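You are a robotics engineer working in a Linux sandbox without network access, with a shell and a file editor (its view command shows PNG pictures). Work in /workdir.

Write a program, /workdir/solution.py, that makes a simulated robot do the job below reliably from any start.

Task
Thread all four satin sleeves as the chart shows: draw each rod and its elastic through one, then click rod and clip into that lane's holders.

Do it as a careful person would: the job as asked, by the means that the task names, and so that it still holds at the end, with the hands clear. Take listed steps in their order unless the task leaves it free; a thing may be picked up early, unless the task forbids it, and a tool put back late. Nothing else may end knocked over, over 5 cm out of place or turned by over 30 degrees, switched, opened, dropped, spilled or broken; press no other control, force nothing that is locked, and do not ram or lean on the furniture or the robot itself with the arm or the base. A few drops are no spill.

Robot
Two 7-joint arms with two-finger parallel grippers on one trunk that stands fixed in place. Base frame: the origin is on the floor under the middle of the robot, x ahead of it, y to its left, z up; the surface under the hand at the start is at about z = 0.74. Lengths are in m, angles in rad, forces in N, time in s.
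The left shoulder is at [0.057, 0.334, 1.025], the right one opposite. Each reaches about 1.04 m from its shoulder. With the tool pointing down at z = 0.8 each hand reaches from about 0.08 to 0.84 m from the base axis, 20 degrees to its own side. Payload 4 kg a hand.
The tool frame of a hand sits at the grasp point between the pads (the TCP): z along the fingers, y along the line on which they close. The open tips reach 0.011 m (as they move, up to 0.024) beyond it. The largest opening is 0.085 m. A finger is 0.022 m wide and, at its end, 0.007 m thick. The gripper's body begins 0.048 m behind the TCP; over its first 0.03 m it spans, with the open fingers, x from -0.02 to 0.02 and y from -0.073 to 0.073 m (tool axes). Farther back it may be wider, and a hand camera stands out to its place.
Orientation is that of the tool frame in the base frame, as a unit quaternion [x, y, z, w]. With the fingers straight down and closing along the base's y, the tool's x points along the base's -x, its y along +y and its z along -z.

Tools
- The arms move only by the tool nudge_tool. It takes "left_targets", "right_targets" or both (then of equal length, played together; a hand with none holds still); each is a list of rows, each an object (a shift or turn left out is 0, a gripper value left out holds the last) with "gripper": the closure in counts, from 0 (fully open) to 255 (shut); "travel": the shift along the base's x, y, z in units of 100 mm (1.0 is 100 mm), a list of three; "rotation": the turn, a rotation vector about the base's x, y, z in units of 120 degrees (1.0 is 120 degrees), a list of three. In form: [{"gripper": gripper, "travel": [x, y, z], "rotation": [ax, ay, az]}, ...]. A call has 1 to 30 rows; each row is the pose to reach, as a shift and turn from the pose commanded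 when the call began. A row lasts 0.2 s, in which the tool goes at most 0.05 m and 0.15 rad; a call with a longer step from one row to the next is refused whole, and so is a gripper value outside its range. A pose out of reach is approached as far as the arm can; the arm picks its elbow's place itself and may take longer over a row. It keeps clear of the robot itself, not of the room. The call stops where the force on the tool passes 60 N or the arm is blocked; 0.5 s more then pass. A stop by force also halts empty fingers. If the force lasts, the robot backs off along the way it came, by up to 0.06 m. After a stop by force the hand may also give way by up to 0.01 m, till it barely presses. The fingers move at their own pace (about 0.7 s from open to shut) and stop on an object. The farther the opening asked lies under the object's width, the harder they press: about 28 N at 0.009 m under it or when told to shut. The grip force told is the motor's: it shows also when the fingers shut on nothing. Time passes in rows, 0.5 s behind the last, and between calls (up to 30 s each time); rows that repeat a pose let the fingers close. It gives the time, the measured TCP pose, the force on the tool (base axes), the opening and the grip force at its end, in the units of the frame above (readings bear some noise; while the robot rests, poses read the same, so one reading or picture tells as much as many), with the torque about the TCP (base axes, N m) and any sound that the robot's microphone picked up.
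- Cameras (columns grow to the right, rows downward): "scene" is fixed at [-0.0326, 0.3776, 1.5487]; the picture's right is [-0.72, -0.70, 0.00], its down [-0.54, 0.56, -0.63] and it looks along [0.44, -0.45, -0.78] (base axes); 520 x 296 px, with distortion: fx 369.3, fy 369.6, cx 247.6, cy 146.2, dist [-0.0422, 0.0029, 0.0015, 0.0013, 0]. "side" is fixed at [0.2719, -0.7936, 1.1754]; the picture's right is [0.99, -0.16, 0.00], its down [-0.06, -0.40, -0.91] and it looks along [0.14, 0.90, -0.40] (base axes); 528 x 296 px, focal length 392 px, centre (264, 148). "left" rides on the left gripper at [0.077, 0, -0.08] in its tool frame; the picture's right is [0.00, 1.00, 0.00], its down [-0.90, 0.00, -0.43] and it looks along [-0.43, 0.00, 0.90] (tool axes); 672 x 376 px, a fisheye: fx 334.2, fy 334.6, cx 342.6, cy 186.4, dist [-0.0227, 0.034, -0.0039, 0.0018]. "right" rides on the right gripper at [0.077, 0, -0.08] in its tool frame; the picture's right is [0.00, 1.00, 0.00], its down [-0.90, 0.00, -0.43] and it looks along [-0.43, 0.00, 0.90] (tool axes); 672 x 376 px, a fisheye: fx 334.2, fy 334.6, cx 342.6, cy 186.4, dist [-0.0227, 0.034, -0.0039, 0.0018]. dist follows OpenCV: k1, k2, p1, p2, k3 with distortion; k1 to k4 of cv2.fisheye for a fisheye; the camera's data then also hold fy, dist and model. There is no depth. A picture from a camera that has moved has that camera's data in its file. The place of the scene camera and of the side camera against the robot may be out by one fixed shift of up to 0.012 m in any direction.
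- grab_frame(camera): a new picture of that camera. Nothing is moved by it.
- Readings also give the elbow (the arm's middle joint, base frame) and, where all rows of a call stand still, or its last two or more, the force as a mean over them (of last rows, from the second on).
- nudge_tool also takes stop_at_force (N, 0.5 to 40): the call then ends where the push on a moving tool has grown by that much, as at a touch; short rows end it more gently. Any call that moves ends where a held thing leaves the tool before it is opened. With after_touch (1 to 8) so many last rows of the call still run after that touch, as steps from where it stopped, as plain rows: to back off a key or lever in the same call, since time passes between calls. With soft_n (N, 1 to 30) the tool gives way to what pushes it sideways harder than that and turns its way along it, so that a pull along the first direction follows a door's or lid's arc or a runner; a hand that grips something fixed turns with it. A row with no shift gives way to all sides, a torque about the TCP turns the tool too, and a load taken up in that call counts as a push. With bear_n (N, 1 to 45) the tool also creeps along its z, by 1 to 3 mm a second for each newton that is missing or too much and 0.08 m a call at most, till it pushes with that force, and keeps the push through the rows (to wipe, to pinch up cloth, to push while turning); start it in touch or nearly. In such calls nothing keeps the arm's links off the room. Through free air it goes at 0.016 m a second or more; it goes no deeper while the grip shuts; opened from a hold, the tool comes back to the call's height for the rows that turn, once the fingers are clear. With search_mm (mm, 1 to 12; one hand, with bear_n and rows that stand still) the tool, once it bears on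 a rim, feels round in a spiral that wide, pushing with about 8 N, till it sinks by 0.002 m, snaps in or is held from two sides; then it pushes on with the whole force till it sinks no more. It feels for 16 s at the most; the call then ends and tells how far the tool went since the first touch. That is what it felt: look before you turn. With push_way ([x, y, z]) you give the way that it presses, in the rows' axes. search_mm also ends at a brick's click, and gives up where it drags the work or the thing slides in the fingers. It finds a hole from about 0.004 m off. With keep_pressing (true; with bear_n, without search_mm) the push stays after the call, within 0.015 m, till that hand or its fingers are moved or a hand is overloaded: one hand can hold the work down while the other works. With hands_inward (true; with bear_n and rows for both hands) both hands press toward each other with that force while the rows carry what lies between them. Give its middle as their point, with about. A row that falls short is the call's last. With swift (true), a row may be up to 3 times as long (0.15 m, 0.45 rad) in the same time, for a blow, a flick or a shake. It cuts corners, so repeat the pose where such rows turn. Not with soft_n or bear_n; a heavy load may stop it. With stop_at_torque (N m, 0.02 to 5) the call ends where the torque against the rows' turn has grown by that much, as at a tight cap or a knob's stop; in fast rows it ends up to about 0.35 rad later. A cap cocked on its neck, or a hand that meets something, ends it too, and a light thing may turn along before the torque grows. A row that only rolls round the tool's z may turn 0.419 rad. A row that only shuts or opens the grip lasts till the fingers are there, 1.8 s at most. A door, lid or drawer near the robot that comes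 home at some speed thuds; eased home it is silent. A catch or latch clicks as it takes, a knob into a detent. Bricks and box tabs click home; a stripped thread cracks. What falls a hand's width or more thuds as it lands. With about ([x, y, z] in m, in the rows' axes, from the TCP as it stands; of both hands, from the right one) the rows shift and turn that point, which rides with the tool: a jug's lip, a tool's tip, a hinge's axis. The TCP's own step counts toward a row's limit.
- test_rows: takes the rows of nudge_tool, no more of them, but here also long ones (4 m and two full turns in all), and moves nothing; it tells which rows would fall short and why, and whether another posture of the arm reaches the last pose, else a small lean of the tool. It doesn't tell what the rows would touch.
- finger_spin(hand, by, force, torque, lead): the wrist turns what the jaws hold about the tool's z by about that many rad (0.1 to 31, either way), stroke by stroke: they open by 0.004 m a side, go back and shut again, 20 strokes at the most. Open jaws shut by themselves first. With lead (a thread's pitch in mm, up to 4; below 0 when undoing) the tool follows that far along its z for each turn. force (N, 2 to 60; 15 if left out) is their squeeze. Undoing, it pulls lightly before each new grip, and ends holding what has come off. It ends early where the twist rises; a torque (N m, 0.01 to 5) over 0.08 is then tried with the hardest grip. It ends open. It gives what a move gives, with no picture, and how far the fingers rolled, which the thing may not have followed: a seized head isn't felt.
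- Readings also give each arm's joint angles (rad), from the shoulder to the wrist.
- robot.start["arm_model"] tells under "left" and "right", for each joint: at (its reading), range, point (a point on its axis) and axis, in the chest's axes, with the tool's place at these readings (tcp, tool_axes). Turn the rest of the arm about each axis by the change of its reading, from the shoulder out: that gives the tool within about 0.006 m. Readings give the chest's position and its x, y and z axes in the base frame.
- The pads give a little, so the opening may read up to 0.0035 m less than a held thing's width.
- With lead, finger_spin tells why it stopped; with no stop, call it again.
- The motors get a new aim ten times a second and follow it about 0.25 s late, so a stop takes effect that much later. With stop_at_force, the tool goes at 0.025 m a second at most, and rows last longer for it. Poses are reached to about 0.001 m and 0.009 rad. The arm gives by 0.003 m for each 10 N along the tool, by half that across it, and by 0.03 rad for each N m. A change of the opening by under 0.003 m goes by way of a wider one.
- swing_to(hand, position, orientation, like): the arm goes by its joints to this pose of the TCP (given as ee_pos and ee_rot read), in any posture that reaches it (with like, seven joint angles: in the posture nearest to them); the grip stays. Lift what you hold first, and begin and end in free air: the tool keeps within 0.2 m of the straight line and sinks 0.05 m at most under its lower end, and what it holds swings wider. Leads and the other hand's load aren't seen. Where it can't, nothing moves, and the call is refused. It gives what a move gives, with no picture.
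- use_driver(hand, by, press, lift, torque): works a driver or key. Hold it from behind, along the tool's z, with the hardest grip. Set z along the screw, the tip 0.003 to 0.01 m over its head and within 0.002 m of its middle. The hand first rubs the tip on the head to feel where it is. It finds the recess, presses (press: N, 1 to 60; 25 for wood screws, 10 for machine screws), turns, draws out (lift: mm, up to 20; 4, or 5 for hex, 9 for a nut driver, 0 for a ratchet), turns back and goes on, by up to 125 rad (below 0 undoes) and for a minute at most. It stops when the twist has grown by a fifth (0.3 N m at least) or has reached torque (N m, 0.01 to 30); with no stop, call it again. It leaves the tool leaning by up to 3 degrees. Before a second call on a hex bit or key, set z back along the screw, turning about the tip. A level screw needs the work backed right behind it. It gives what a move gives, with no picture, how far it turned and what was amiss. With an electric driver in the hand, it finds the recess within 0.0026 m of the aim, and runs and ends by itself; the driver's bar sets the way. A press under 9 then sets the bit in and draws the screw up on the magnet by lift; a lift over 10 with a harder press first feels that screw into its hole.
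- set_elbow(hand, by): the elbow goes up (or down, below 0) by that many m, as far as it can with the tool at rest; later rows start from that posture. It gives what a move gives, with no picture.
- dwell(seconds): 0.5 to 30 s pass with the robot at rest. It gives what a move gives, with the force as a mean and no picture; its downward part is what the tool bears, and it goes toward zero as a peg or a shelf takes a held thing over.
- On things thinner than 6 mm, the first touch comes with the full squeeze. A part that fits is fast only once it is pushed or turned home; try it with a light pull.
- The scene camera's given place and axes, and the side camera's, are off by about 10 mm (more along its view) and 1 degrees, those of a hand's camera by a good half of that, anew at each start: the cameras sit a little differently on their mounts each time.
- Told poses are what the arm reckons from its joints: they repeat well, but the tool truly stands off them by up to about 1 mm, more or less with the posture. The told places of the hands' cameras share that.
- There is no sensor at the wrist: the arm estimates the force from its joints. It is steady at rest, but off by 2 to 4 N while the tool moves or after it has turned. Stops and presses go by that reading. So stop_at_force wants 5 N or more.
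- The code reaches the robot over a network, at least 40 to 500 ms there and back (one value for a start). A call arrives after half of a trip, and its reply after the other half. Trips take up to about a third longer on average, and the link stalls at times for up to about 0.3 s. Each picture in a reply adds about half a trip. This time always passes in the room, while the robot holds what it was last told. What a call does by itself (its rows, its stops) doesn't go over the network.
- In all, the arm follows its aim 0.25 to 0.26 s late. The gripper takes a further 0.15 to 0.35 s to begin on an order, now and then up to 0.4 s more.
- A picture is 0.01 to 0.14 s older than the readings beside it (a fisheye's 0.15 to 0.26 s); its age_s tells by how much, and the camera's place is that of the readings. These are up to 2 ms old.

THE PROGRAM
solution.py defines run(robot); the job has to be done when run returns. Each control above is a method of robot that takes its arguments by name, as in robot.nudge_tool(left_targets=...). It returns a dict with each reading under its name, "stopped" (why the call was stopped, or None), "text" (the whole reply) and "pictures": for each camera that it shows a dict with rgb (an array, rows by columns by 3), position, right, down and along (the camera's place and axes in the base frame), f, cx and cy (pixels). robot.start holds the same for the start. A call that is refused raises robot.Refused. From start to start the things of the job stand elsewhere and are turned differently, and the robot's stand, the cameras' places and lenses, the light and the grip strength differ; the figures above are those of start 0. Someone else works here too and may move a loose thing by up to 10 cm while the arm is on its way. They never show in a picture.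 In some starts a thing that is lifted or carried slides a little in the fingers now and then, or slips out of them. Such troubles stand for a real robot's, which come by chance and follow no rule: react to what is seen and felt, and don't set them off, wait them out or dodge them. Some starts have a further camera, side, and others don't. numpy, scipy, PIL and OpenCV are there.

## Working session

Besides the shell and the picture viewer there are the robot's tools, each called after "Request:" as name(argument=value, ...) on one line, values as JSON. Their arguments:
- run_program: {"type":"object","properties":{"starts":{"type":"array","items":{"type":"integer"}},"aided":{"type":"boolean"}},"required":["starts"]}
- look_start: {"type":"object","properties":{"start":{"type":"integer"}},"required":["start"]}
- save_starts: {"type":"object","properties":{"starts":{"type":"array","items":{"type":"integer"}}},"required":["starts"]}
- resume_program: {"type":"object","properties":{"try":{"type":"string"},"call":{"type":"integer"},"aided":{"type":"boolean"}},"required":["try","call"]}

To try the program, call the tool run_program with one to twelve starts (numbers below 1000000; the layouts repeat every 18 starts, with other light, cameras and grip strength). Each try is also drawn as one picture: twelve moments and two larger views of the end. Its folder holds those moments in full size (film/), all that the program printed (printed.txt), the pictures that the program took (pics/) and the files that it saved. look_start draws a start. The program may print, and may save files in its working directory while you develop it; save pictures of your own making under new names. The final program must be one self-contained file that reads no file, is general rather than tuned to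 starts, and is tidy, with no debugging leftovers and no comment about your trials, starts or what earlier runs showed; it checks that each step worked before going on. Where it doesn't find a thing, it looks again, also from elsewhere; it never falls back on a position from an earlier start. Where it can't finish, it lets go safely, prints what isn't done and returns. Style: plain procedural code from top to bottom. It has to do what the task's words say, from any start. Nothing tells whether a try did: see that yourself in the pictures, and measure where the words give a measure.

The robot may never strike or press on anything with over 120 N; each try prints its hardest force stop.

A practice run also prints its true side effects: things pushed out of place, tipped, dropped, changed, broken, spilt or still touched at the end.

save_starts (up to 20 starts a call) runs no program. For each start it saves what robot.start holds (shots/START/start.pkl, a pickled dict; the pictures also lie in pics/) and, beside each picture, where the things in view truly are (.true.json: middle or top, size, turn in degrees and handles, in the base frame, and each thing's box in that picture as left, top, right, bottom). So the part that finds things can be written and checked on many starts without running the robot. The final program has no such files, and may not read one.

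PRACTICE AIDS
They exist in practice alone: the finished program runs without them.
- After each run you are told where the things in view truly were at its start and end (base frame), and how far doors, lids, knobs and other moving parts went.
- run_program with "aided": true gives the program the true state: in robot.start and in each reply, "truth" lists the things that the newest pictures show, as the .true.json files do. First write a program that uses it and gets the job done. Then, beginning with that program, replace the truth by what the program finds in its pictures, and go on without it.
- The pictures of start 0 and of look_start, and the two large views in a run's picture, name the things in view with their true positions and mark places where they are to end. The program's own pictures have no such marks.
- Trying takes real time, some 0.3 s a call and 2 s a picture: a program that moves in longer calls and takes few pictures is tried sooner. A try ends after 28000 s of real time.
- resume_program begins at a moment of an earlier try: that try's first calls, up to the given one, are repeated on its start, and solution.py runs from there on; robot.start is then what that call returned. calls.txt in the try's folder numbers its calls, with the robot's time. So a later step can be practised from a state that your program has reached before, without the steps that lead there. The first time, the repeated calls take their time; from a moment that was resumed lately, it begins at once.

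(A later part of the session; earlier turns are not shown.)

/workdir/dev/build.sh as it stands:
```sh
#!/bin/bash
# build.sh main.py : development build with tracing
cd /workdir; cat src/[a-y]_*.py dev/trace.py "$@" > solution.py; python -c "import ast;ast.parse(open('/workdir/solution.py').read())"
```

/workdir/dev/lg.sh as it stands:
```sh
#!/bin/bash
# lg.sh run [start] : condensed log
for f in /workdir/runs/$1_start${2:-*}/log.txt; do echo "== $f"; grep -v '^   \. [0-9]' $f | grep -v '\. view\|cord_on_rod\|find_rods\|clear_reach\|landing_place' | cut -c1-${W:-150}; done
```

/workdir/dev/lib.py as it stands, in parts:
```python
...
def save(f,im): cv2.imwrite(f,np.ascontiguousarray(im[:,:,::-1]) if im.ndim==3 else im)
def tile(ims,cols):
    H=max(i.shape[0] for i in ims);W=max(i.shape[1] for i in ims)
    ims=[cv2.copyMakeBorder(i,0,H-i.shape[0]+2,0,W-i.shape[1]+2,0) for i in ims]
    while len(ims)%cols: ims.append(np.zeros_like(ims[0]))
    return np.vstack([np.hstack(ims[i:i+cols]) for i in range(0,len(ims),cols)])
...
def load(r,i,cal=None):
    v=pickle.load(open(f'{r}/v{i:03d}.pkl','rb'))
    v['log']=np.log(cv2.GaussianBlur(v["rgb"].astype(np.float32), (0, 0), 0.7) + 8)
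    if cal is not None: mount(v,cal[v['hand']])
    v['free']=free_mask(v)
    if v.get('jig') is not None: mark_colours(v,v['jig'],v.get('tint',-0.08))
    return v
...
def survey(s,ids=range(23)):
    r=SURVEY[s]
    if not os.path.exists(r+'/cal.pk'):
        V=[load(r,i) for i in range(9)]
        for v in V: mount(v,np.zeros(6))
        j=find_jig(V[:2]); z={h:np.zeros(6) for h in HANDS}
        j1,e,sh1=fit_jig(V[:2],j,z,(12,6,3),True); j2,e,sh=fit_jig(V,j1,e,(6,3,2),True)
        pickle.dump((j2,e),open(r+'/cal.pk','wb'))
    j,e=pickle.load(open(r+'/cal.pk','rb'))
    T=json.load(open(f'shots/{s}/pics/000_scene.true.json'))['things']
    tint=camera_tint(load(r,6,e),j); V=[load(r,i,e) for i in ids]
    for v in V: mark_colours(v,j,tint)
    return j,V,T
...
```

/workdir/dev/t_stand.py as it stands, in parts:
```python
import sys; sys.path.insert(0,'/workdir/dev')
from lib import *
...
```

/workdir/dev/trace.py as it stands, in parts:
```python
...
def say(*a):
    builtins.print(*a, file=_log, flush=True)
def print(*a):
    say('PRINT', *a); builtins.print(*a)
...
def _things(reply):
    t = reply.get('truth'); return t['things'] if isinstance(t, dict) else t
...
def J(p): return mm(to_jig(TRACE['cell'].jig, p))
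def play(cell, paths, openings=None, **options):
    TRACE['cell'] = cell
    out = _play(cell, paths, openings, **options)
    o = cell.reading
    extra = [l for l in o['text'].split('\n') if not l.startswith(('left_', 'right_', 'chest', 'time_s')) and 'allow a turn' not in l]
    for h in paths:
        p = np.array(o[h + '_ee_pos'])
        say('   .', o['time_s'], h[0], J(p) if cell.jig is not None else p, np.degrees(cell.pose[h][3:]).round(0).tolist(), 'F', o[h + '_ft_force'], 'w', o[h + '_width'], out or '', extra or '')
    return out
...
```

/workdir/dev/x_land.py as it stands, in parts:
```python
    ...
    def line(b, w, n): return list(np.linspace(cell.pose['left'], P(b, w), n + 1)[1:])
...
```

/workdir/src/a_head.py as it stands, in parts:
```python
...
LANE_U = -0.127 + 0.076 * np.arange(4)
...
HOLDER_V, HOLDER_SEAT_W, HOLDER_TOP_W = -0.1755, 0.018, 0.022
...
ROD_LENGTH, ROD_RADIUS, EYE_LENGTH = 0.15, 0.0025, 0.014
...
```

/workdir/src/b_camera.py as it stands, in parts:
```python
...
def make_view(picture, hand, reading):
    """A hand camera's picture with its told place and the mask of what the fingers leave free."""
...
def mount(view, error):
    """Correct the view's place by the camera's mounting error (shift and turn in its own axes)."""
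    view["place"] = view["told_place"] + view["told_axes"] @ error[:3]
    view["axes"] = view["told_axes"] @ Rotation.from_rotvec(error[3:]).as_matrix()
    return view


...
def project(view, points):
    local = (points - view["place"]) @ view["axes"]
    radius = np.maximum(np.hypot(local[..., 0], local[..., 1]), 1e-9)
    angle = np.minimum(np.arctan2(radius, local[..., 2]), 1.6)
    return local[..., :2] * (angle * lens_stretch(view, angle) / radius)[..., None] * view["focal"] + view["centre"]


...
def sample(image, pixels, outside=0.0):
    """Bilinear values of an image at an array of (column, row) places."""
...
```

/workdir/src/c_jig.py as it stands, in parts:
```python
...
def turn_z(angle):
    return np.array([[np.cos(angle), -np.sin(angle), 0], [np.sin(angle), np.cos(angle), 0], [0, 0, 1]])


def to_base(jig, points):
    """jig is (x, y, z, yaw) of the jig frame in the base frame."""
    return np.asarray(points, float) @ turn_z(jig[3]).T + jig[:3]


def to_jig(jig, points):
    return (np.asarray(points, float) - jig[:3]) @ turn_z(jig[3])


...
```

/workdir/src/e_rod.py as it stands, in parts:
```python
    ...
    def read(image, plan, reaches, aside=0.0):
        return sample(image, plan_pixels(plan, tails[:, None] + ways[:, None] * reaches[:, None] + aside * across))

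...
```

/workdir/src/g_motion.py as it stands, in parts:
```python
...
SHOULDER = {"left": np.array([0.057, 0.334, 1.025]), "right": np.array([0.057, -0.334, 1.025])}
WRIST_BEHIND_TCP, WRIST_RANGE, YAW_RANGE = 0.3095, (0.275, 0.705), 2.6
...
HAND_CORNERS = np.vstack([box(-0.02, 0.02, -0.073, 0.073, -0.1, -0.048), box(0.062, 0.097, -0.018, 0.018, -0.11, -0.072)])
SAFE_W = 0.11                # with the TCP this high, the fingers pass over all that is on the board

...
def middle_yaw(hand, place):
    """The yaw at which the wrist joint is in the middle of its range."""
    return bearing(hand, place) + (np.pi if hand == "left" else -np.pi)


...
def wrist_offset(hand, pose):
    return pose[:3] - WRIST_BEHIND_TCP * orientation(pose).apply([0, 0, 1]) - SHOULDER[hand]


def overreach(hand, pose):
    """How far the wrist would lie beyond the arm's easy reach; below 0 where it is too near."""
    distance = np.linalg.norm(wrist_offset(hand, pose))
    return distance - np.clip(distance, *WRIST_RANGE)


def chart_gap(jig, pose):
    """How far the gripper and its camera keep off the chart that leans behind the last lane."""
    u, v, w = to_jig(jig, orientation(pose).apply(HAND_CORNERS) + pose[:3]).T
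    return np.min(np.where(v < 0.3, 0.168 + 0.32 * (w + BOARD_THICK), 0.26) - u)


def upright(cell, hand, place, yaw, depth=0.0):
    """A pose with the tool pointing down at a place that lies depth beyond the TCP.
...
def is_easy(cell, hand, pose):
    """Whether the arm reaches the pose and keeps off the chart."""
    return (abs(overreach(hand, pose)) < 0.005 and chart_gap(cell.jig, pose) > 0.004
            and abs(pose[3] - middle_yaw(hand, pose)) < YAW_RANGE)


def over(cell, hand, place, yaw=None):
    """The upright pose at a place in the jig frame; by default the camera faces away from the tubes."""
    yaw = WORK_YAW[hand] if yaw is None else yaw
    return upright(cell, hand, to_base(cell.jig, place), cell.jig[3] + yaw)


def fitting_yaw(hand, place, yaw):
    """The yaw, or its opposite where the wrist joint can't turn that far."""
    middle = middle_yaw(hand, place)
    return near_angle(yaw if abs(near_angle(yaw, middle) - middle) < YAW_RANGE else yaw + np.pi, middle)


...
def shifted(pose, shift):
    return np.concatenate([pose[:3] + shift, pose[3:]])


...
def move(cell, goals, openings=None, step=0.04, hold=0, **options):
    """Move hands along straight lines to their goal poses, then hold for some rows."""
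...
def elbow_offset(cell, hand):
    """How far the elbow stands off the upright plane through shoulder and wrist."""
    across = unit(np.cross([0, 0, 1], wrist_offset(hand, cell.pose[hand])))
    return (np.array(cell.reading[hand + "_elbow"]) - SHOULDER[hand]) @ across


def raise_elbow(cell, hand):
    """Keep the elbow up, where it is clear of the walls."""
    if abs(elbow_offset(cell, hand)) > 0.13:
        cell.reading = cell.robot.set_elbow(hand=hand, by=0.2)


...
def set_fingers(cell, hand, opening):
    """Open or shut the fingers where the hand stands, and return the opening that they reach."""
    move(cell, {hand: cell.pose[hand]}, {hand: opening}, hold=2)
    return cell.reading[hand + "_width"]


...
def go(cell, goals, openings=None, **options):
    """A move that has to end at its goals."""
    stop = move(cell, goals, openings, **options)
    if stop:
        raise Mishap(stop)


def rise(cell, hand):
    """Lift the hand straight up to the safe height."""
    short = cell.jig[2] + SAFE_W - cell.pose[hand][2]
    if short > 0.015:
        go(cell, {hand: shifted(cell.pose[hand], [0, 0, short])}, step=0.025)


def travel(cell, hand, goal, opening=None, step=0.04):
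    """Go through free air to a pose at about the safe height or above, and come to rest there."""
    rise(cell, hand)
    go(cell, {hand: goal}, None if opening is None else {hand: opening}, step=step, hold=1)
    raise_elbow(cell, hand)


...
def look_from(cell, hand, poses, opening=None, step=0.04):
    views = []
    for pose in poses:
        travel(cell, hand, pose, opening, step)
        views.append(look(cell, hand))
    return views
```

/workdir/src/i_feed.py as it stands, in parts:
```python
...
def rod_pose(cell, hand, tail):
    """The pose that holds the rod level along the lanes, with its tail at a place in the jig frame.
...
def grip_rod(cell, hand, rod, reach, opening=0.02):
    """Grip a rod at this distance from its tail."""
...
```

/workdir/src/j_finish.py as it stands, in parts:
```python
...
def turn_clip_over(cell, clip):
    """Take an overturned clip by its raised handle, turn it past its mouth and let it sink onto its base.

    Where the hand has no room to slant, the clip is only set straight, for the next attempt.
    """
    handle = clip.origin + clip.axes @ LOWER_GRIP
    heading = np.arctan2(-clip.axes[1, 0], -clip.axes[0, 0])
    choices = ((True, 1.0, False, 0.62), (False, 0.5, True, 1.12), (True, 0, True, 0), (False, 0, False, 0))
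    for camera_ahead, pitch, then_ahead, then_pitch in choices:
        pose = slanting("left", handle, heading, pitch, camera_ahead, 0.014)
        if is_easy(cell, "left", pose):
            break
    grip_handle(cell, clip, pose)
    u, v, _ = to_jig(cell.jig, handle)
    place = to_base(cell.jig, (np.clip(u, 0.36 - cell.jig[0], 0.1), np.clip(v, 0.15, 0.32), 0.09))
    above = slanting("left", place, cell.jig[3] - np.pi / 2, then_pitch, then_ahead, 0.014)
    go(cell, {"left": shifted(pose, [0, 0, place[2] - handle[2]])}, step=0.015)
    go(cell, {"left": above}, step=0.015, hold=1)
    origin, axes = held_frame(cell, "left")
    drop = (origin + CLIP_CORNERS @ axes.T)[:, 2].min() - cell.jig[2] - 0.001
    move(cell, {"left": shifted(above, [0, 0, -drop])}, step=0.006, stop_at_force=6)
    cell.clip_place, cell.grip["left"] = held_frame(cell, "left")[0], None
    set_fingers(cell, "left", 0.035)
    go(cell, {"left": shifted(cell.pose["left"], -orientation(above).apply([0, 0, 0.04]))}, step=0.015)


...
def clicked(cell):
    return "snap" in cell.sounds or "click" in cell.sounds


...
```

Request:
run_program(starts=[0], aided=true)

```text
start 0: the program ran to its end; ended at 355 s after 223 calls; force stops 0; side effects: none; picture: runs/020_start0/film.png
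truly, at the start (base frame, m): elastic cord middle [0.305, 0.106, 0.755]; stop clip middle [0.298, 0.175, 0.771], turned -90.0 degrees; jig rod middle [0.292, -0.011, 0.766], turned -90.0 degrees; elastic cord middle [0.361, 0.16, 0.753]; stop clip middle [0.412, 0.257, 0.759], turned -169.0 degrees; jig rod middle [0.368, -0.011, 0.766], turned -90.0 degrees; elastic cord middle [0.361, 0.141, 0.757]; stop clip middle [0.295, 0.238, 0.765], turned -129.0 degrees; jig rod middle [0.444, -0.009, 0.767], turned -90.0 degrees; elastic cord middle [0.581, 0.102, 0.754]; stop clip middle [0.605, 0.121, 0.766], turned -1.0 degrees; jig rod middle [0.52, -0.011, 0.766], turned -90.0 degrees; threading jig middle [0.419, -0.146, 0.773], turned -90.0 degrees; threading chart middle [0.647, -0.13, 0.886], turned -90.0 degrees
truly, at the end (base frame, m): elastic cord middle [0.305, 0.106, 0.755]; stop clip middle [0.298, 0.175, 0.771], turned -90.0 degrees; jig rod middle [0.292, -0.011, 0.766], turned -90.0 degrees; elastic cord middle [0.361, 0.161, 0.753]; stop clip middle [0.412, 0.257, 0.759], turned -169.0 degrees; jig rod middle [0.368, -0.011, 0.766], turned -90.0 degrees; elastic cord middle [0.36, 0.142, 0.757]; stop clip middle [0.295, 0.239, 0.765], turned -130.0 degrees; jig rod middle [0.444, -0.009, 0.766], turned -90.0 degrees; elastic cord middle [0.522, -0.151, 0.773]; stop clip middle [0.558, -0.055, 0.778], turned -89.0 degrees; jig rod middle [0.52, -0.324, 0.77], turned -90.0 degrees; threading jig middle [0.419, -0.146, 0.773], turned -90.0 degrees; threading chart middle [0.647, -0.13, 0.886], turned -90.0 degrees
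white lane: the rod doesn't click into its holder
white lane: the rod doesn't click into its holder
white lane: the rod doesn't click into its holder
white lane: the rod doesn't click into its holder
white lane: the rod doesn't click into its holder
white lane: the rod doesn't click into its holder
white lane: the rod doesn't click into its holder
white lane: the rod doesn't click into its holder
not done: white lane
```

```bash
cd /workdir; dev/lg.sh 020 | head -28; sed -n '/take_nose/,/recover/p' runs/020_start0/log.txt | head -52 | cut -c1-170; grep -n "heard" runs/020_start0/log.txt | cut -c1-170; sed -n '/^pull\|^down/p' runs/008_start0/printed.txt | head; tail -30 runs/008_start0/printed.txt | cut -c1-200
```

```text
== /workdir/runs/020_start0/log.txt
  = fit_jig [[423.5, -141.5, 752.0, 6.5], 0.9269]
  = fit_jig [[418.9, -145.0, 752.0, 0.1], 0.9284]
> feed_rod 3 4
  = fit_jig [[418.9, -144.9, 752.0, 0.3], 0.9187]
  = inspect_rod [rod [100.0, 212.0, 13.6]>[100.0, 62.0, 14.2] 0.69 0.68 err [-1.1, 3.1, -0.1] yaw -0.0, []]
> grip_rod 0.045
> land_clip 0.09 0.32
> push_rod_in 3
> take_clip 3
  = fit_clip clip [98.5, 241.0, 31.2] yaw -108 tilt 99 sc 0.74 0.39 err [-0.5, 0.7, 1.8] true -108.0 98
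> push_clip_over
  = fit_clip clip [132.6, 234.9, 0.8] yaw -69 tilt 1 sc 0.78 0.93 err [-0.6, 1.6, 1.7] true -70.0 0
  = refit_clip clip [133.0, 235.3, -0.7] yaw -69 tilt 1 sc 0.78 0.93 err [-0.2, 1.7, 0.4] true -70.0 0
  = refit_clip clip [130.9, 235.0, 43.9] yaw -69 tilt 1 sc 0.83 0.63 err [-1.3, 1.5, -0.1] true -69.0 0
> take_nose 3
  = fit_jig [[418.9, -145.6, 752.0, -0.3], 0.9167]
  = find_nose rod [101.0, 80.0, 30.0]>[101.0, -70.0, 30.0] 1.22 0.00 err [-0.1, 1.4, 0.0] yaw -0.0
> grip_rod 0.134
> draw_through 3
> press_clip 3
  = refit_clip clip [139.0, 66.0, 16.5] yaw -90 tilt 0 sc 0.55 0.71 err [-0.9, 2.8, -0.8] true -90.0 1
  = fit_jig [[418.2, -145.0, 752.0, 0.8], 0.6589]
> press_rod 3
PRINT white lane: the rod doesn't click into its holder
> recover
> press_rod 3
PRINT white lane: the rod doesn't click into its holder
> take_nose 3
   . 124.4 r [140.8, -124.2, 109.8] [-90.0, 0.0, 0.0] F [-1.0, 3.2, 2.5] w 0.0853  
   . view 21 right
   . 126.3 r [55.6, -124.4, 110.2] [-90.0, 0.0, 0.0] F [-1.0, 1.9, 3.0] w 0.0853  
   . view 22 right
  = fit_jig [[418.9, -145.6, 752.0, -0.3], 0.9167]
  = find_nose rod [101.0, 80.0, 30.0]>[101.0, -70.0, 30.0] 1.22 0.00 err [-0.1, 1.4, 0.0] yaw -0.0
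> grip_rod 0.134
   . 128.9 r [101.3, -53.4, 115.7] [-90.0, 0.0, 0.0] F [0.2, 2.3, 3.9] w 0.0199  
   . 130.1 r [100.8, -53.5, 80.2] [-90.0, 0.0, 0.0] F [0.0, 2.2, 2.6] w 0.0199  
   . view 23 right
   . 133.2 r [101.0, -54.0, 45.1] [-90.0, 0.0, 0.0] F [-0.6, 1.0, 0.4] w 0.0199  
   . 135.2 r [101.0, -54.0, 45.2] [-90.0, 0.0, 0.0] F [-0.5, 0.5, 1.4] w 0.0053  
> draw_through 3
   . 136.1 r [100.6, -53.9, 50.0] [-90.0, 0.0, 0.0] F [-0.5, 1.0, -1.1] w 0.0053  
   . 138.3 l [130.3, 268.2, 93.4] [89.0, -0.0, -9.0] F [-0.7, -0.3, -0.9] w 0.0124  
   . 138.3 r [100.9, -123.6, 50.6] [-90.0, 0.0, 0.0] F [-0.7, 1.1, -0.5] w 0.0053  
   . 140.8 l [138.0, 178.2, 86.3] [89.0, -0.0, -9.0] F [-0.5, 0.0, -0.5] w 0.0124  
   . 140.8 r [100.6, -210.0, 50.0] [-90.0, 0.0, 0.0] F [-0.4, 0.9, -0.1] w 0.0053  
   . 143.2 l [138.3, 97.9, 75.2] [89.0, -0.0, -9.0] F [-1.0, 1.9, 0.3] w 0.0124  
   . 143.2 r [100.9, -234.3, 50.0] [-90.0, 0.0, 0.0] F [-0.2, 1.1, -0.2] w 0.0053  
> press_clip 3
   . 144.3 l [138.1, 98.4, 67.7] [89.0, -0.0, -9.0] F [-1.7, -0.8, 0.0] w 0.0124  
   . view 24 left
  = refit_clip clip [139.0, 66.0, 16.5] yaw -90 tilt 0 sc 0.55 0.71 err [-0.9, 2.8, -0.8] true -90.0 1
  = fit_jig [[418.2, -145.0, 752.0, 0.8], 0.6589]
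   . 146.0 l [137.8, 97.6, 64.4] [90.0, -0.0, -9.0] F [0.1, 0.4, -1.2] w 0.0124  
   . 148.0 l [137.8, 98.4, 56.4] [90.0, -0.0, -9.0] F [0.8, 0.8, 1.7] w 0.0124  ['heard: snap']
   . 149.8 l [138.1, 97.3, 56.1] [90.0, -0.0, -9.0] F [0.0, -0.2, 1.2] w 0.0248  
   . 151.2 l [138.2, 97.4, 110.2] [90.0, -0.0, -9.0] F [0.1, 0.3, 0.7] w 0.0248  
> press_rod 3
   . 152.1 r [100.9, -234.2, 44.4] [-90.0, 0.0, 0.0] F [-0.4, 1.2, -1.0] w 0.0053  
   . 154.6 r [101.4, -234.6, 33.3] [-90.0, 0.0, 0.0] F [0.9, -0.9, 1.9] w 0.0053  
   . 156.1 r [101.3, -234.6, 30.8] [-90.0, 0.0, 0.0] F [1.0, -0.6, 1.6] w 0.0048  
   . 157.6 r [101.2, -234.4, 29.4] [-90.0, 0.0, 0.0] F [-0.8, 1.2, 3.8] w 0.0048  
   . 159.0 r [101.5, -234.4, 28.4] [-90.0, 0.0, 0.0] F [0.4, -1.4, 5.1] w 0.0048  
   . 160.2 r [100.9, -230.8, 44.8] [-90.0, 0.0, 0.0] F [-0.5, -0.6, -0.1] w 0.0048  
   . 162.5 r [100.8, -231.4, 32.1] [-90.0, 0.0, 0.0] F [0.1, 0.2, -1.1] w 0.0048  
   . 163.9 r [101.0, -231.2, 29.9] [-90.0, 0.0, 0.0] F [0.3, -0.3, 0.4] w 0.0048  
   . 165.3 r [101.3, -231.4, 28.9] [-90.0, 0.0, 0.0] F [-1.4, 0.3, 2.9] w 0.0048  
   . 166.7 r [101.5, -231.4, 28.1] [-90.0, 0.0, 0.0] F [-0.4, -0.7, 5.2] w 0.0048  
   . 167.8 r [100.9, -237.6, 44.8] [-90.0, 0.0, 0.0] F [-0.7, -1.4, -0.7] w 0.0048  
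   . 170.2 r [101.0, -237.7, 33.1] [-90.0, 0.0, 0.0] F [-0.1, 0.4, -0.5] w 0.0048  
   . 171.5 r [101.0, -237.9, 30.2] [-90.0, 0.0, 0.0] F [-0.6, 1.0, -0.6] w 0.0048  
   . 172.9 r [101.0, -237.1, 28.0] [-90.0, 0.0, 0.0] F [1.3, -0.4, 0.8] w 0.0048  
   . 174.3 r [101.2, -237.3, 27.2] [-90.0, 0.0, 0.0] F [-0.6, 0.5, 3.5] w 0.0048  
PRINT white lane: the rod doesn't click into its holder
> recover
121:   . 148.0 l [137.8, 98.4, 56.4] [90.0, -0.0, -9.0] F [0.8, 0.8, 1.7] w 0.0124  ['heard: snap']
pull 51.5 [0.2923, -0.3947, 0.8041] F [-1.0, 4.0, 2.5] w 0.0048 25.0 []
down 53.4 [0.2921, -0.3946, 0.7913] F [-0.3, 3.0, 2.8] w 0.0048 25.2 []
pull 51.5 [0.2923, -0.3947, 0.8041] F [-1.0, 4.0, 2.5] w 0.0048 25.0 []
down 53.4 [0.2921, -0.3946, 0.7913] F [-0.3, 3.0, 2.8] w 0.0048 25.2 []
    e7 [('clip', [0.311, -0.024, 0.823], -89.0, 0), (' rod', [0.292, -0.32, 0.773], -90.0, 2)]
press 55.1 [0.2919, -0.3944, 0.7902] F [-0.5, 3.0, 2.8] w 0.0048 25.4 []
press 56.5 [0.2919, -0.3945, 0.7893] F [0.5, 2.4, 2.4] w 0.0048 24.5 []
press 57.8 [0.2922, -0.3943, 0.7887] F [0.0, 1.8, 3.3] w 0.0048 24.8 []
press 59.2 [0.2918, -0.3943, 0.7879] F [0.5, 1.3, 4.7] w 0.0048 24.5 ['heard: snap']
    e8 [('clip', [0.311, -0.024, 0.823], -89.0, 0), (' rod', [0.292, -0.321, 0.771], -90.0, 0)]
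open 61.3 [0.2917, -0.3947, 0.787] F [0.2, 2.4, 3.1] w 0.0199 0.1 []
 62.6 [0.2923, -0.3944, 0.827] F [-0.8, 2.3, 3.1] w 0.0199 0.0 []
    e9 [('clip', [0.311, -0.024, 0.823], -89.0, 0), (' rod', [0.292, -0.321, 0.771], -90.0, 0)]
 66.4 [0.2924, -0.3209, 0.8227] F [-0.7, 4.7, 4.0] w 0.042 0.0 []
 67.6 [0.2911, -0.3207, 0.7977] F [-0.7, 4.2, 3.6] w 0.042 0.1 []
press 69.0 [0.2919, -0.3207, 0.7964] F [-1.2, 3.8, 4.3] w 0.042 0.0 []
press 70.3 [0.292, -0.3207, 0.7955] F [-0.5, 4.5, 4.3] w 0.042 0.0 []
press 71.7 [0.2919, -0.3206, 0.7955] F [-1.1, 4.5, 7.3] w 0.042 0.4 []
press 73.1 [0.2919, -0.3206, 0.7954] F [-0.6, 3.8, 11.0] w 0.042 0.0 []
press 74.4 [0.2919, -0.3207, 0.7954] F [-1.5, 3.4, 13.7] w 0.0424 0.8 []
press 75.8 [0.2919, -0.3208, 0.7953] F [-1.8, 2.9, 17.0] w 0.0424 2.0 []
press 77.2 [0.2919, -0.3209, 0.7952] F [-1.4, 2.5, 19.6] w 0.0428 2.4 []
press 78.5 [0.2919, -0.3204, 0.7952] F [-3.1, 2.7, 22.3] w 0.0433 3.1 []
    f1 [('clip', [0.311, -0.024, 0.823], -89.0, 0), (' rod', [0.292, -0.321, 0.771], -90.0, 0)]
```

```bash
cd /workdir; cat > dev/x_press.py <<'E'

def press_rod(cell, lane):
    u, tail_v = LANE_U[lane], HOLDER_V + ROD_LENGTH / 2
    def state(tag):
        T = [t for t in _things(cell.robot.grab_frame(camera='scene')) if t['name'] == 'jig rod']
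        t = min(T, key=lambda t: np.linalg.norm(to_jig(cell.jig, t['centre'])[:2] - [u, HOLDER_V])); say('W', tag, J(t['centre']), t['yaw'], t['tilt'])
        return to_jig(cell.jig, t['centre'])
    go(cell, {"right": rod_pose(cell, "right", (u, tail_v + 0.013, HOLDER_TOP_W + 0.007))}, step=0.01)
    go(cell, {"right": rod_pose(cell, "right", (u, tail_v + 0.013, HOLDER_SEAT_W))}, step=0.004)
    cell.grip['right'] = None
    set_fingers(cell, 'right', 0.02); rise(cell, 'right')
    for off in (0.009, 0.006, 0.004, 0.002, 0):
        c = state('laid')
        look_from(cell, "right", [over(cell, "right", (u + side, HOLDER_V - 0.03, 0.11)) for side in (0.06, -0.06)], 0.085)
        place = to_base(cell.jig, (u, HOLDER_V, HOLDER_SEAT_W + ROD_RADIUS))
        pose = upright(cell, 'right', place, fitting_yaw('right', place, cell.jig[3] - np.pi), 0.0224)
        travel(cell, 'right', shifted(pose, [0, 0, 0.05]), 0.042)
        go(cell, {'right': shifted(pose, [0, 0, 0.005])}, step=0.01)
        for d in (0, 0.001, 0.002, 0.003, 0.004):
            move(cell, {'right': shifted(pose, [0, 0, -d])}, step=0.002, hold=1, stop_at_force=15)
            if clicked(cell): break
        done = clicked(cell)
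        state('pressed %s' % done); rise(cell, 'right')
        way = turn_z(cell.jig[3]) @ [0, -1, 0]
        c = state('free')
        rod = SimpleNamespace(tail=to_base(cell.jig, c) - way * 0.075, nose=to_base(cell.jig, c) + way * 0.075, way=way)
        grip_rod(cell, 'right', rod, 0.11)
        if done:
            for k in range(5):
                move(cell, {'right': shifted(cell.pose['right'], [0, 0, 0.001])}, hold=2); state('pull')
            cell.grip['right'] = None
            set_fingers(cell, 'right', 0.02); rise(cell, 'right'); break
        go(cell, {"right": rod_pose(cell, "right", (u, tail_v + off, HOLDER_SEAT_W + 0.001))}, step=0.004)
        cell.grip['right'] = None
        set_fingers(cell, 'right', 0.02); rise(cell, 'right')
    cell.stage = 'done'
def rod_is_there(*a): return True
E
dev/build.sh dev/x_press.py
```

```text
(no output)
```

Request:
run_program(starts=[0], aided=true)

```text
start 0: the program ran to its end; ended at 193 s after 118 calls; force stops 0; side effects: none; picture: runs/021_start0/film.png
truly, at the start (base frame, m): elastic cord middle [0.305, 0.106, 0.755]; stop clip middle [0.298, 0.175, 0.771], turned -90.0 degrees; jig rod middle [0.292, -0.011, 0.766], turned -90.0 degrees; elastic cord middle [0.361, 0.16, 0.753]; stop clip middle [0.412, 0.257, 0.759], turned -169.0 degrees; jig rod middle [0.368, -0.011, 0.766], turned -90.0 degrees; elastic cord middle [0.361, 0.141, 0.757]; stop clip middle [0.295, 0.238, 0.765], turned -129.0 degrees; jig rod middle [0.444, -0.009, 0.767], turned -90.0 degrees; elastic cord middle [0.581, 0.102, 0.754]; stop clip middle [0.605, 0.121, 0.766], turned -1.0 degrees; jig rod middle [0.52, -0.011, 0.766], turned -90.0 degrees; threading jig middle [0.419, -0.146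, 0.773], turned -90.0 degrees; threading chart middle [0.647, -0.13, 0.886], turned -90.0 degrees
truly, at the end (base frame, m): elastic cord middle [0.305, 0.106, 0.755]; stop clip middle [0.298, 0.175, 0.771], turned -90.0 degrees; jig rod middle [0.292, -0.011, 0.766], turned -90.0 degrees; elastic cord middle [0.361, 0.161, 0.753]; stop clip middle [0.412, 0.257, 0.759], turned -169.0 degrees; jig rod middle [0.368, -0.011, 0.766], turned -90.0 degrees; elastic cord middle [0.361, 0.141, 0.757]; stop clip middle [0.295, 0.238, 0.765], turned -130.0 degrees; jig rod middle [0.444, -0.009, 0.766], turned -90.0 degrees; elastic cord middle [0.505, 0.023, 0.762]; stop clip middle [0.447, 0.114, 0.758], turned -65.0 degrees; jig rod middle [0.519, -0.139, 0.783], turned -90.0 degrees; threading jig middle [0.419, -0.146, 0.773], turned -90.0 degrees; threading chart middle [0.647, -0.13, 0.886], turned -90.0 degrees
white lane: stopped in row 8 (left hand): the arm was blocked (upper arm on something outside); the commanded pose is now the measured one
white lane: stopped in row 8 (left hand): the arm was blocked (upper arm on something outside); the commanded pose is now the measured one
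white lane: stopped in row 8 (left hand): the arm was blocked (upper arm on something outside); the commanded pose is now the measured one
white lane: stopped in row 8 (left hand): the arm was blocked (upper arm on something outside); the commanded pose is now the measured one
white lane: stopped in row 8 (left hand): the arm was blocked (upper arm on something outside); the commanded pose is now the measured one
white lane: stopped in row 8 (left hand): the arm was blocked (upper arm on something outside); the commanded pose is now the measured one
white lane: stopped in row 8 (left hand): the arm was blocked (upper arm on something outside); the commanded pose is now the measured one
white lane: stopped in row 8 (left hand): the arm was blocked (upper arm on something outside); the commanded pose is now the measured one
not done: white lane
```

```bash
cd /workdir; dev/lg.sh 021 | grep -v fit_jig | cut -c1-130| head -120
```

```text
== /workdir/runs/021_start0/log.txt
> feed_rod 3 4
  = inspect_rod [rod [100.6, 211.3, 13.7]>[100.2, 61.3, 13.9] 0.69 0.71 err [-0.9, 2.6, -0.1] yaw -0.1, []]
> grip_rod 0.045
> land_clip 0.09 0.32
> push_rod_in 3
> take_clip 3
  = fit_clip clip [41.7, 231.4, 3.6] yaw -64 tilt 136 sc 0.70 0.44 err [-0.5, 1.4, 1.4] true -65.0 135
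  = fit_clip clip [41.2, 231.0, 3.9] yaw -64 tilt 135 sc 0.70 0.61 err [-0.9, 1.0, 2.2] true -65.0 135
> turn_clip_over
PRINT white lane: stopped in row 8 (left hand): the arm was blocked (upper arm on something outside); the commanded pose is now th
> recover
> take_clip 3
  = fit_clip clip [41.4, 231.0, 3.4] yaw -65 tilt 135 sc 0.69 0.59 err [-0.7, 1.0, 1.6] true -65.0 135
> turn_clip_over
PRINT white lane: stopped in row 8 (left hand): the arm was blocked (upper arm on something outside); the commanded pose is now th
> recover
> take_clip 3
  = fit_clip clip [41.1, 230.8, 3.9] yaw -65 tilt 135 sc 0.69 0.57 err [-0.9, 0.8, 2.2] true -65.0 135
> turn_clip_over
PRINT white lane: stopped in row 8 (left hand): the arm was blocked (upper arm on something outside); the commanded pose is now th
> recover
> take_clip 3
  = fit_clip clip [41.2, 231.0, 3.5] yaw -65 tilt 135 sc 0.71 0.62 err [-0.7, 1.1, 1.6] true -65.0 135
> turn_clip_over
PRINT white lane: stopped in row 8 (left hand): the arm was blocked (upper arm on something outside); the commanded pose is now th
> recover
> take_clip 3
  = fit_clip clip [41.1, 230.9, 4.2] yaw -65 tilt 135 sc 0.69 0.61 err [-0.9, 1.0, 2.3] true -65.0 135
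> turn_clip_over
PRINT white lane: stopped in row 8 (left hand): the arm was blocked (upper arm on something outside); the commanded pose is now th
> recover
> take_clip 3
  = fit_clip clip [41.2, 230.7, 4.0] yaw -65 tilt 135 sc 0.69 0.62 err [-0.9, 0.7, 2.4] true -65.0 135
> turn_clip_over
PRINT white lane: stopped in row 8 (left hand): the arm was blocked (upper arm on something outside); the commanded pose is now th
> recover
> take_clip 3
  = fit_clip clip [41.3, 231.2, 3.8] yaw -64 tilt 135 sc 0.69 0.59 err [-0.9, 1.1, 2.0] true -65.0 135
> turn_clip_over
PRINT white lane: stopped in row 8 (left hand): the arm was blocked (upper arm on something outside); the commanded pose is now th
> recover
> take_clip 3
  = fit_clip clip [41.2, 231.1, 3.6] yaw -65 tilt 135 sc 0.70 0.60 err [-0.9, 1.1, 1.8] true -65.0 135
> turn_clip_over
PRINT white lane: stopped in row 8 (left hand): the arm was blocked (upper arm on something outside); the commanded pose is now th
> recover
PRINT not done: white lane
```

```bash
cd /workdir; sed -n '/turn_clip_over/,/recover/p' runs/021_start0/log.txt | head -5 | cut -c1-330; grep -n "" runs/021_start0/calls.txt | sed -n 52,64p | cut -c1-200; ls runs/021_start0/film; python - <<'E'
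import pickle,numpy as np
s=pickle.load(open('/workdir/shots/0/start.pkl','rb'))
for h in ('left','right'):
    m=s['arm_model'][h]
    print(h, m.keys() if isinstance(m,dict) else type(m))
    for j in (m['joints'] if 'joints' in m else []): print(j)
    print({k:v for k,v in m.items() if k!='joints'})
E
```

```text
> turn_clip_over
   . 109.8 l [21.9, 276.3, 96.6] [108.0, -38.0, -18.0] F [-0.4, 1.7, 2.5] w 0.0304 stopped in row 8 (left hand): the arm was blocked (upper arm on something outside); the commanded pose is now the measured one ['the left upper arm leant on something, up to 57 N', 'hardest press of base, trunk or arm so far: 54 N', 'stops so far:
PRINT white lane: stopped in row 8 (left hand): the arm was blocked (upper arm on something outside); the commanded pose is now the measured one
> recover
> turn_clip_over
52:52 91.1 s nudge_tool
53:53 93.5 s nudge_tool
54:54 93.8 s grab_frame
55:55 95.4 s nudge_tool
56:56 95.7 s grab_frame
57:57 97.9 s nudge_tool
58:58 98.2 s grab_frame
59:59 100.0 s nudge_tool
60:60 100.3 s grab_frame
61:61 103.4 s nudge_tool
62:62 103.7 s grab_frame
63:63 105.3 s nudge_tool
64:64 105.6 s grab_frame
00_0s.png
01_12s.png
02_34s.png
03_47s.png
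04_61s.png
05_80s.png
06_94s.png
07_111s.png
08_127s.png
09_143s.png
10_176s.png
11_193s.png
left dict_keys(['at', 'range', 'point', 'axis', 'slides', 'tcp', 'tool_axes'])
{'at': [-0.67684, 0.28798, -0.92869, 1.58493, 0.23562, 1.38474, 2.86496], 'range': [[-3.05433, 3.05433], [-2.19911, 2.19911], [-3.05433, 3.05433], [0.03491, 2.53073], [-3.05433, 3.05433], [-2.04204, 2.04204], [-3.05433, 3.05433]], 'point': [[0.06, 0.33, -0.1284], [0.0566, 0.3342, 0.0], [0.0992, 0.3766, 0.2017], [0.1444, 0.408, 0.4049], [0.3401, 0.3462, 0.368], [0.4403, 0.3177, 0.3486], [0.4406, 0.3178, 0.1811]], 'axis': [[0.0, 0.0, -1.0], [-0.6263, 0.7796, 0.0], [0.2215, 0.1779, 0.9588], [0.2236, 0.9478, -0.2275], [0.9459, -0.2673, -0.1837], [0.2723, 0.9622, 0.002], [0.0018, 0.0016, -1.0]], 'slides': [False, False, False, False, False, False, False], 'tcp': [0.4408, 0.3181, 0.0391], 'tool_axes': [[-1.0, -0.0009, -0.0018], [-0.0009, 1.0, 0.0016], [0.0018, 0.0016, -1.0]]}
right dict_keys(['at', 'range', 'point', 'axis', 'slides', 'tcp', 'tool_axes'])
{'at': [0.39305, 0.42062, -0.29566, 1.34862, 0.12078, 1.38806, 2.45638], 'range': [[-3.05433, 3.05433], [-2.19911, 2.19911], [-3.05433, 3.05433], [0.03491, 2.53073], [-3.05433, 3.05433], [-2.04204, 2.04204], [-3.05433, 3.05433]], 'point': [[0.06, -0.33, -0.1284], [0.0621, -0.335, 0.0], [0.1439, -0.308, 0.192], [0.2193, -0.2701, 0.3848], [0.374, -0.1352, 0.3481], [0.4545, -0.069, 0.329], [0.4546, -0.0687, 0.1616]], 'axis': [[0.0, 0.0, 1.0], [-0.383, 0.9237, 0.0], [-0.3772, -0.1564, -0.9128], [-0.6121, 0.7818, 0.1189], [-0.7611, -0.6232, 0.1799], [-0.6335, 0.7738, 0.0004], [-0.0011, -0.0014, 1.0]], 'slides': [False, False, False, False, False, False, False], 'tcp': [0.4548, -0.0685, 0.0195], 'tool_axes': [[-1.0, -0.0009, -0.0011], [-0.0009, 1.0, 0.0014], [0.0011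, 0.0014, -1.0]]}
```

View /workdir/runs/021_start0/film.png

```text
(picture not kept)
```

```bash
cd /workdir; python - <<'E'
import cv2,glob,numpy as np
f=[p for s in range(18) for p in glob.glob(f'shots/{s}/pics/000_side.png')]
print(len(f))
ims=[cv2.imread(p) for p in f[:9]]
while len(ims)%3: ims.append(ims[0]*0)
cv2.imwrite('v/m.png',np.vstack([np.hstack(ims[i:i+3]) for i in range(0,len(ims),3)]))
E
```

```text
18
```

View /workdir/v/m.png

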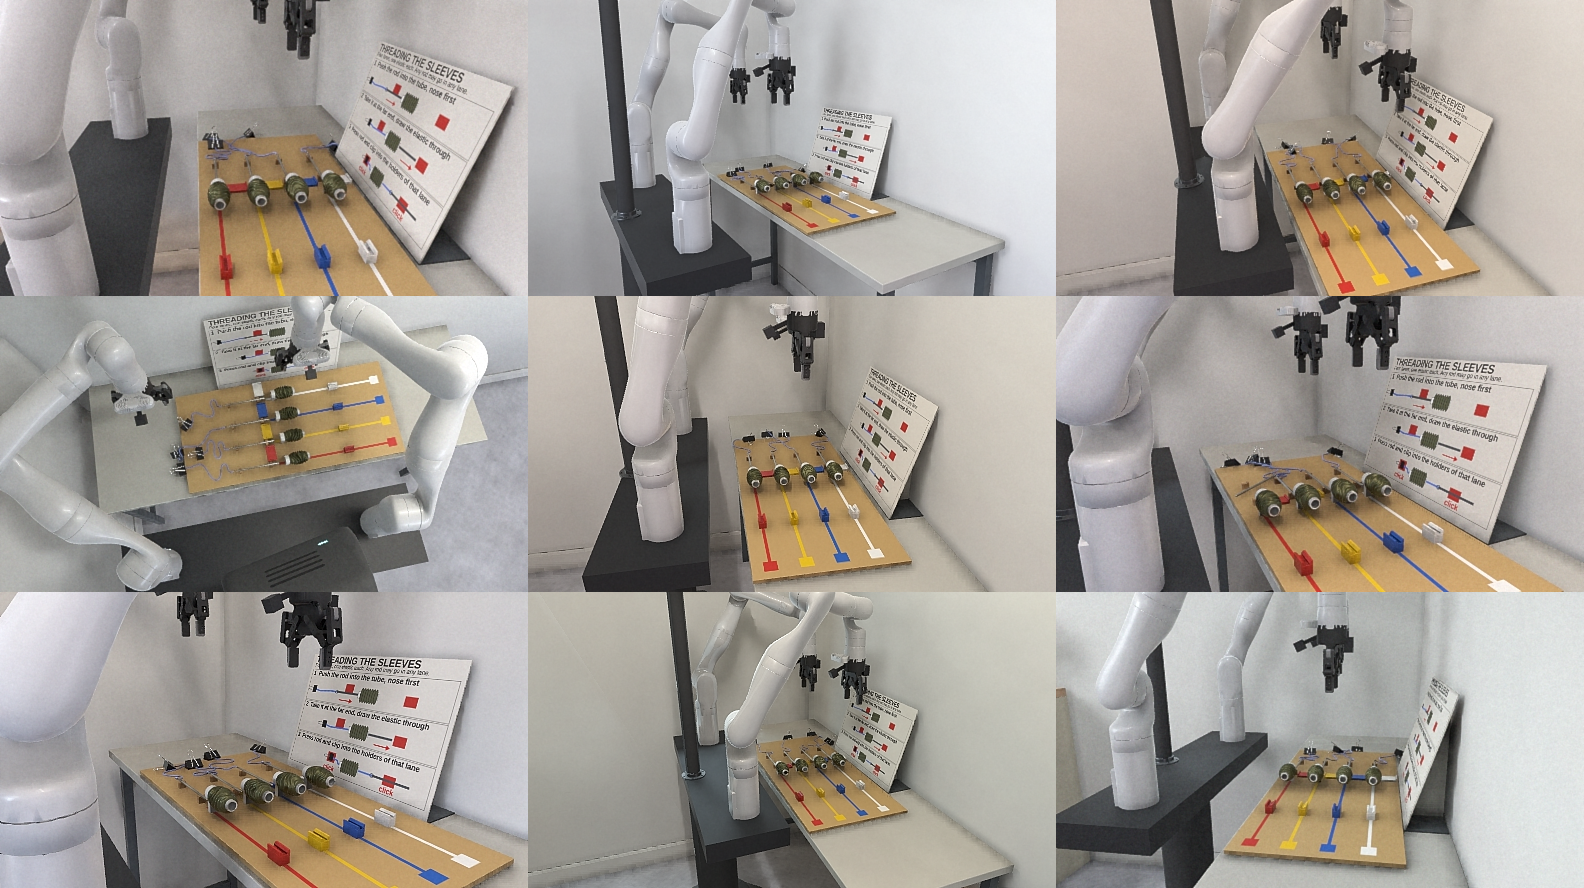

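```bash
cd /workdir; cat > dev/t_tmp.py <<'E'
import sys; sys.path.insert(0,'/workdir/dev')
from lib import *
ims=[]
for s in range(18):
    st=pickle.load(open(f'shots/{s}/start.pkl','rb'))
    T=json.load(open(f'shots/{s}/pics/000_scene.true.json'))['things']
    c=[t for t in T if t['name']=='threading jig'][0]
    j=np.array([*c['centre'][:2],0.752,np.radians(c['yaw']+90)])
    v=mount(make_view(st['pictures']['left'],'left',st),np.zeros(6))
    U,W=np.meshgrid(np.arange(-0.25,0.35,0.003),np.arange(0.2,1.0,0.003),indexing='ij')
    im=sample(v['rgb'],project(v,to_base(j,np.stack([U,W,0*U-0.012],-1))))
    im=np.ascontiguousarray(im)
    for vv in (0.5,0.6,0.7,0.8): x=int((vv-0.2)/0.003); cv2.line(im,(x,0),(x,12),(255,0,0),1); cv2.putText(im,str(vv),(x-10,24),0,0.35,(255,0,0),1)
    cv2.putText(im,'%d y%.2f e%.2f'%(s,j[1],to_jig(j,st['left_elbow'])[1]),(4,190),0,0.5,(255,0,0),1)
    ims.append(im)
save('v/m.png',tile(ims,6))
E
python dev/t_tmp.py
```

```text
(no output)
```

View /workdir/v/m.png

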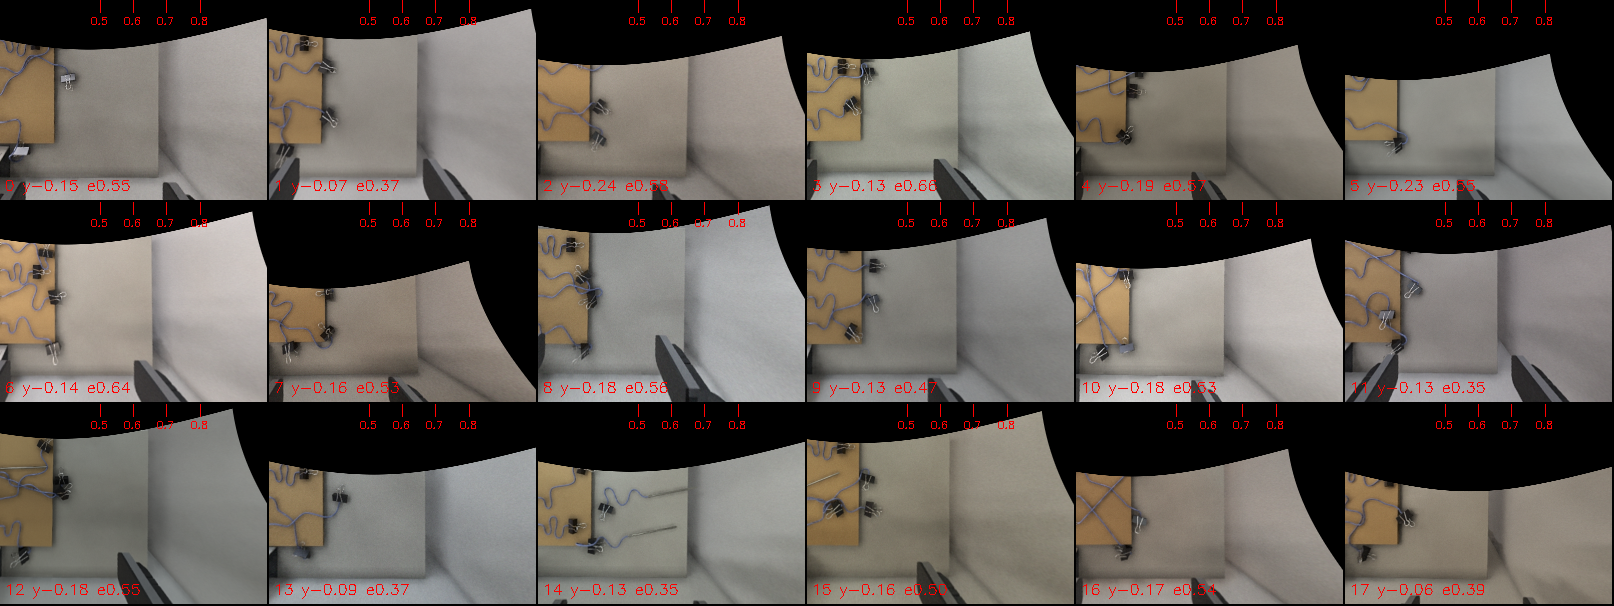

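```bash
cd /workdir; python - <<'E'
s=open('src/g_motion.py').read()
s=s.replace('''    if abs(elbow_offset(cell, hand)) > 0.13:
''','''    offset = elbow_offset(cell, hand)
    by_wall = cell.jig is not None and to_jig(cell.jig, cell.reading[hand + "_elbow"])[1] > WALL_V - 0.17
    if abs(offset) > 0.13 or (by_wall and offset > 0.02):
''')
s=s.replace('''SAFE_W = 0.11 ''','''WALL_V = 0.73                # the side wall stands a little farther than this
SAFE_W = 0.11 ''')
s=s.replace('''def travel(cell, hand, goal, opening=None, step=0.04):
    """Go through free air to a pose at about the safe height or above, and come to rest there."""
    rise(cell, hand)
    go(cell, {hand: goal}, None if opening is None else {hand: opening}, step=step, hold=1)
    raise_elbow(cell, hand)
''','''def swivel(cell, hand, goal, opening=None, step=0.04):
    """Go to a pose in stages, raising the elbow between them: it swings out as the tool leans."""
    count = max(1, int(np.ceil(np.linalg.norm((goal - cell.pose[hand])[4:]) / 0.22)))
    for pose in np.linspace(cell.pose[hand], goal, count + 1)[1:]:
        go(cell, {hand: pose}, None if opening is None else {hand: opening}, step=step, hold=1)
        raise_elbow(cell, hand)


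def travel(cell, hand, goal, opening=None, step=0.04):
    """Go through free air to a pose at about the safe height or above, and come to rest there."""
    rise(cell, hand)
    swivel(cell, hand, goal, opening, step)
''')
s=s.replace('''    """Whether the arm reaches the pose and keeps off the chart."""
    return (abs(overreach(hand, pose)) < 0.005 and chart_gap(cell.jig, pose) > 0.004
            and abs(pose[3] - middle_yaw(hand, pose)) < YAW_RANGE)''','''    """Whether the arm reaches the pose and keeps off the chart and the walls."""
    u, v, w = to_jig(cell.jig, SHOULDER[hand] + wrist_offset(hand, pose))
    return (abs(overreach(hand, pose)) < 0.005 and abs(pose[3] - middle_yaw(hand, pose)) < YAW_RANGE
            and chart_gap(cell.jig, pose) > 0.004 and u < min(0.1 + 0.32 * w, 0.19) and v < WALL_V - 0.1)''')
open('src/g_motion.py','w').write(s)
s=open('src/j_finish.py').read()
s=s.replace('''    go(cell, {"left": above}, step=0.015, hold=1)''','''    swivel(cell, "left", above, step=0.015)''').replace('np.clip(v, 0.15, 0.32), 0.09','np.clip(v, 0.15, 0.29), 0.09')
open('src/j_finish.py','w').write(s)
s=open('dev/trace.py').read()
s=s.replace("'w', o[h + '_width'],","'w', o[h + '_width'], 'e', round(to_jig(cell.jig, o[h + '_elbow'])[1], 2) if cell.jig is not None else 0,")
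open('dev/trace.py','w').write(s)
E
dev/build.sh dev/x_press.py
```

```text
(no output)
```

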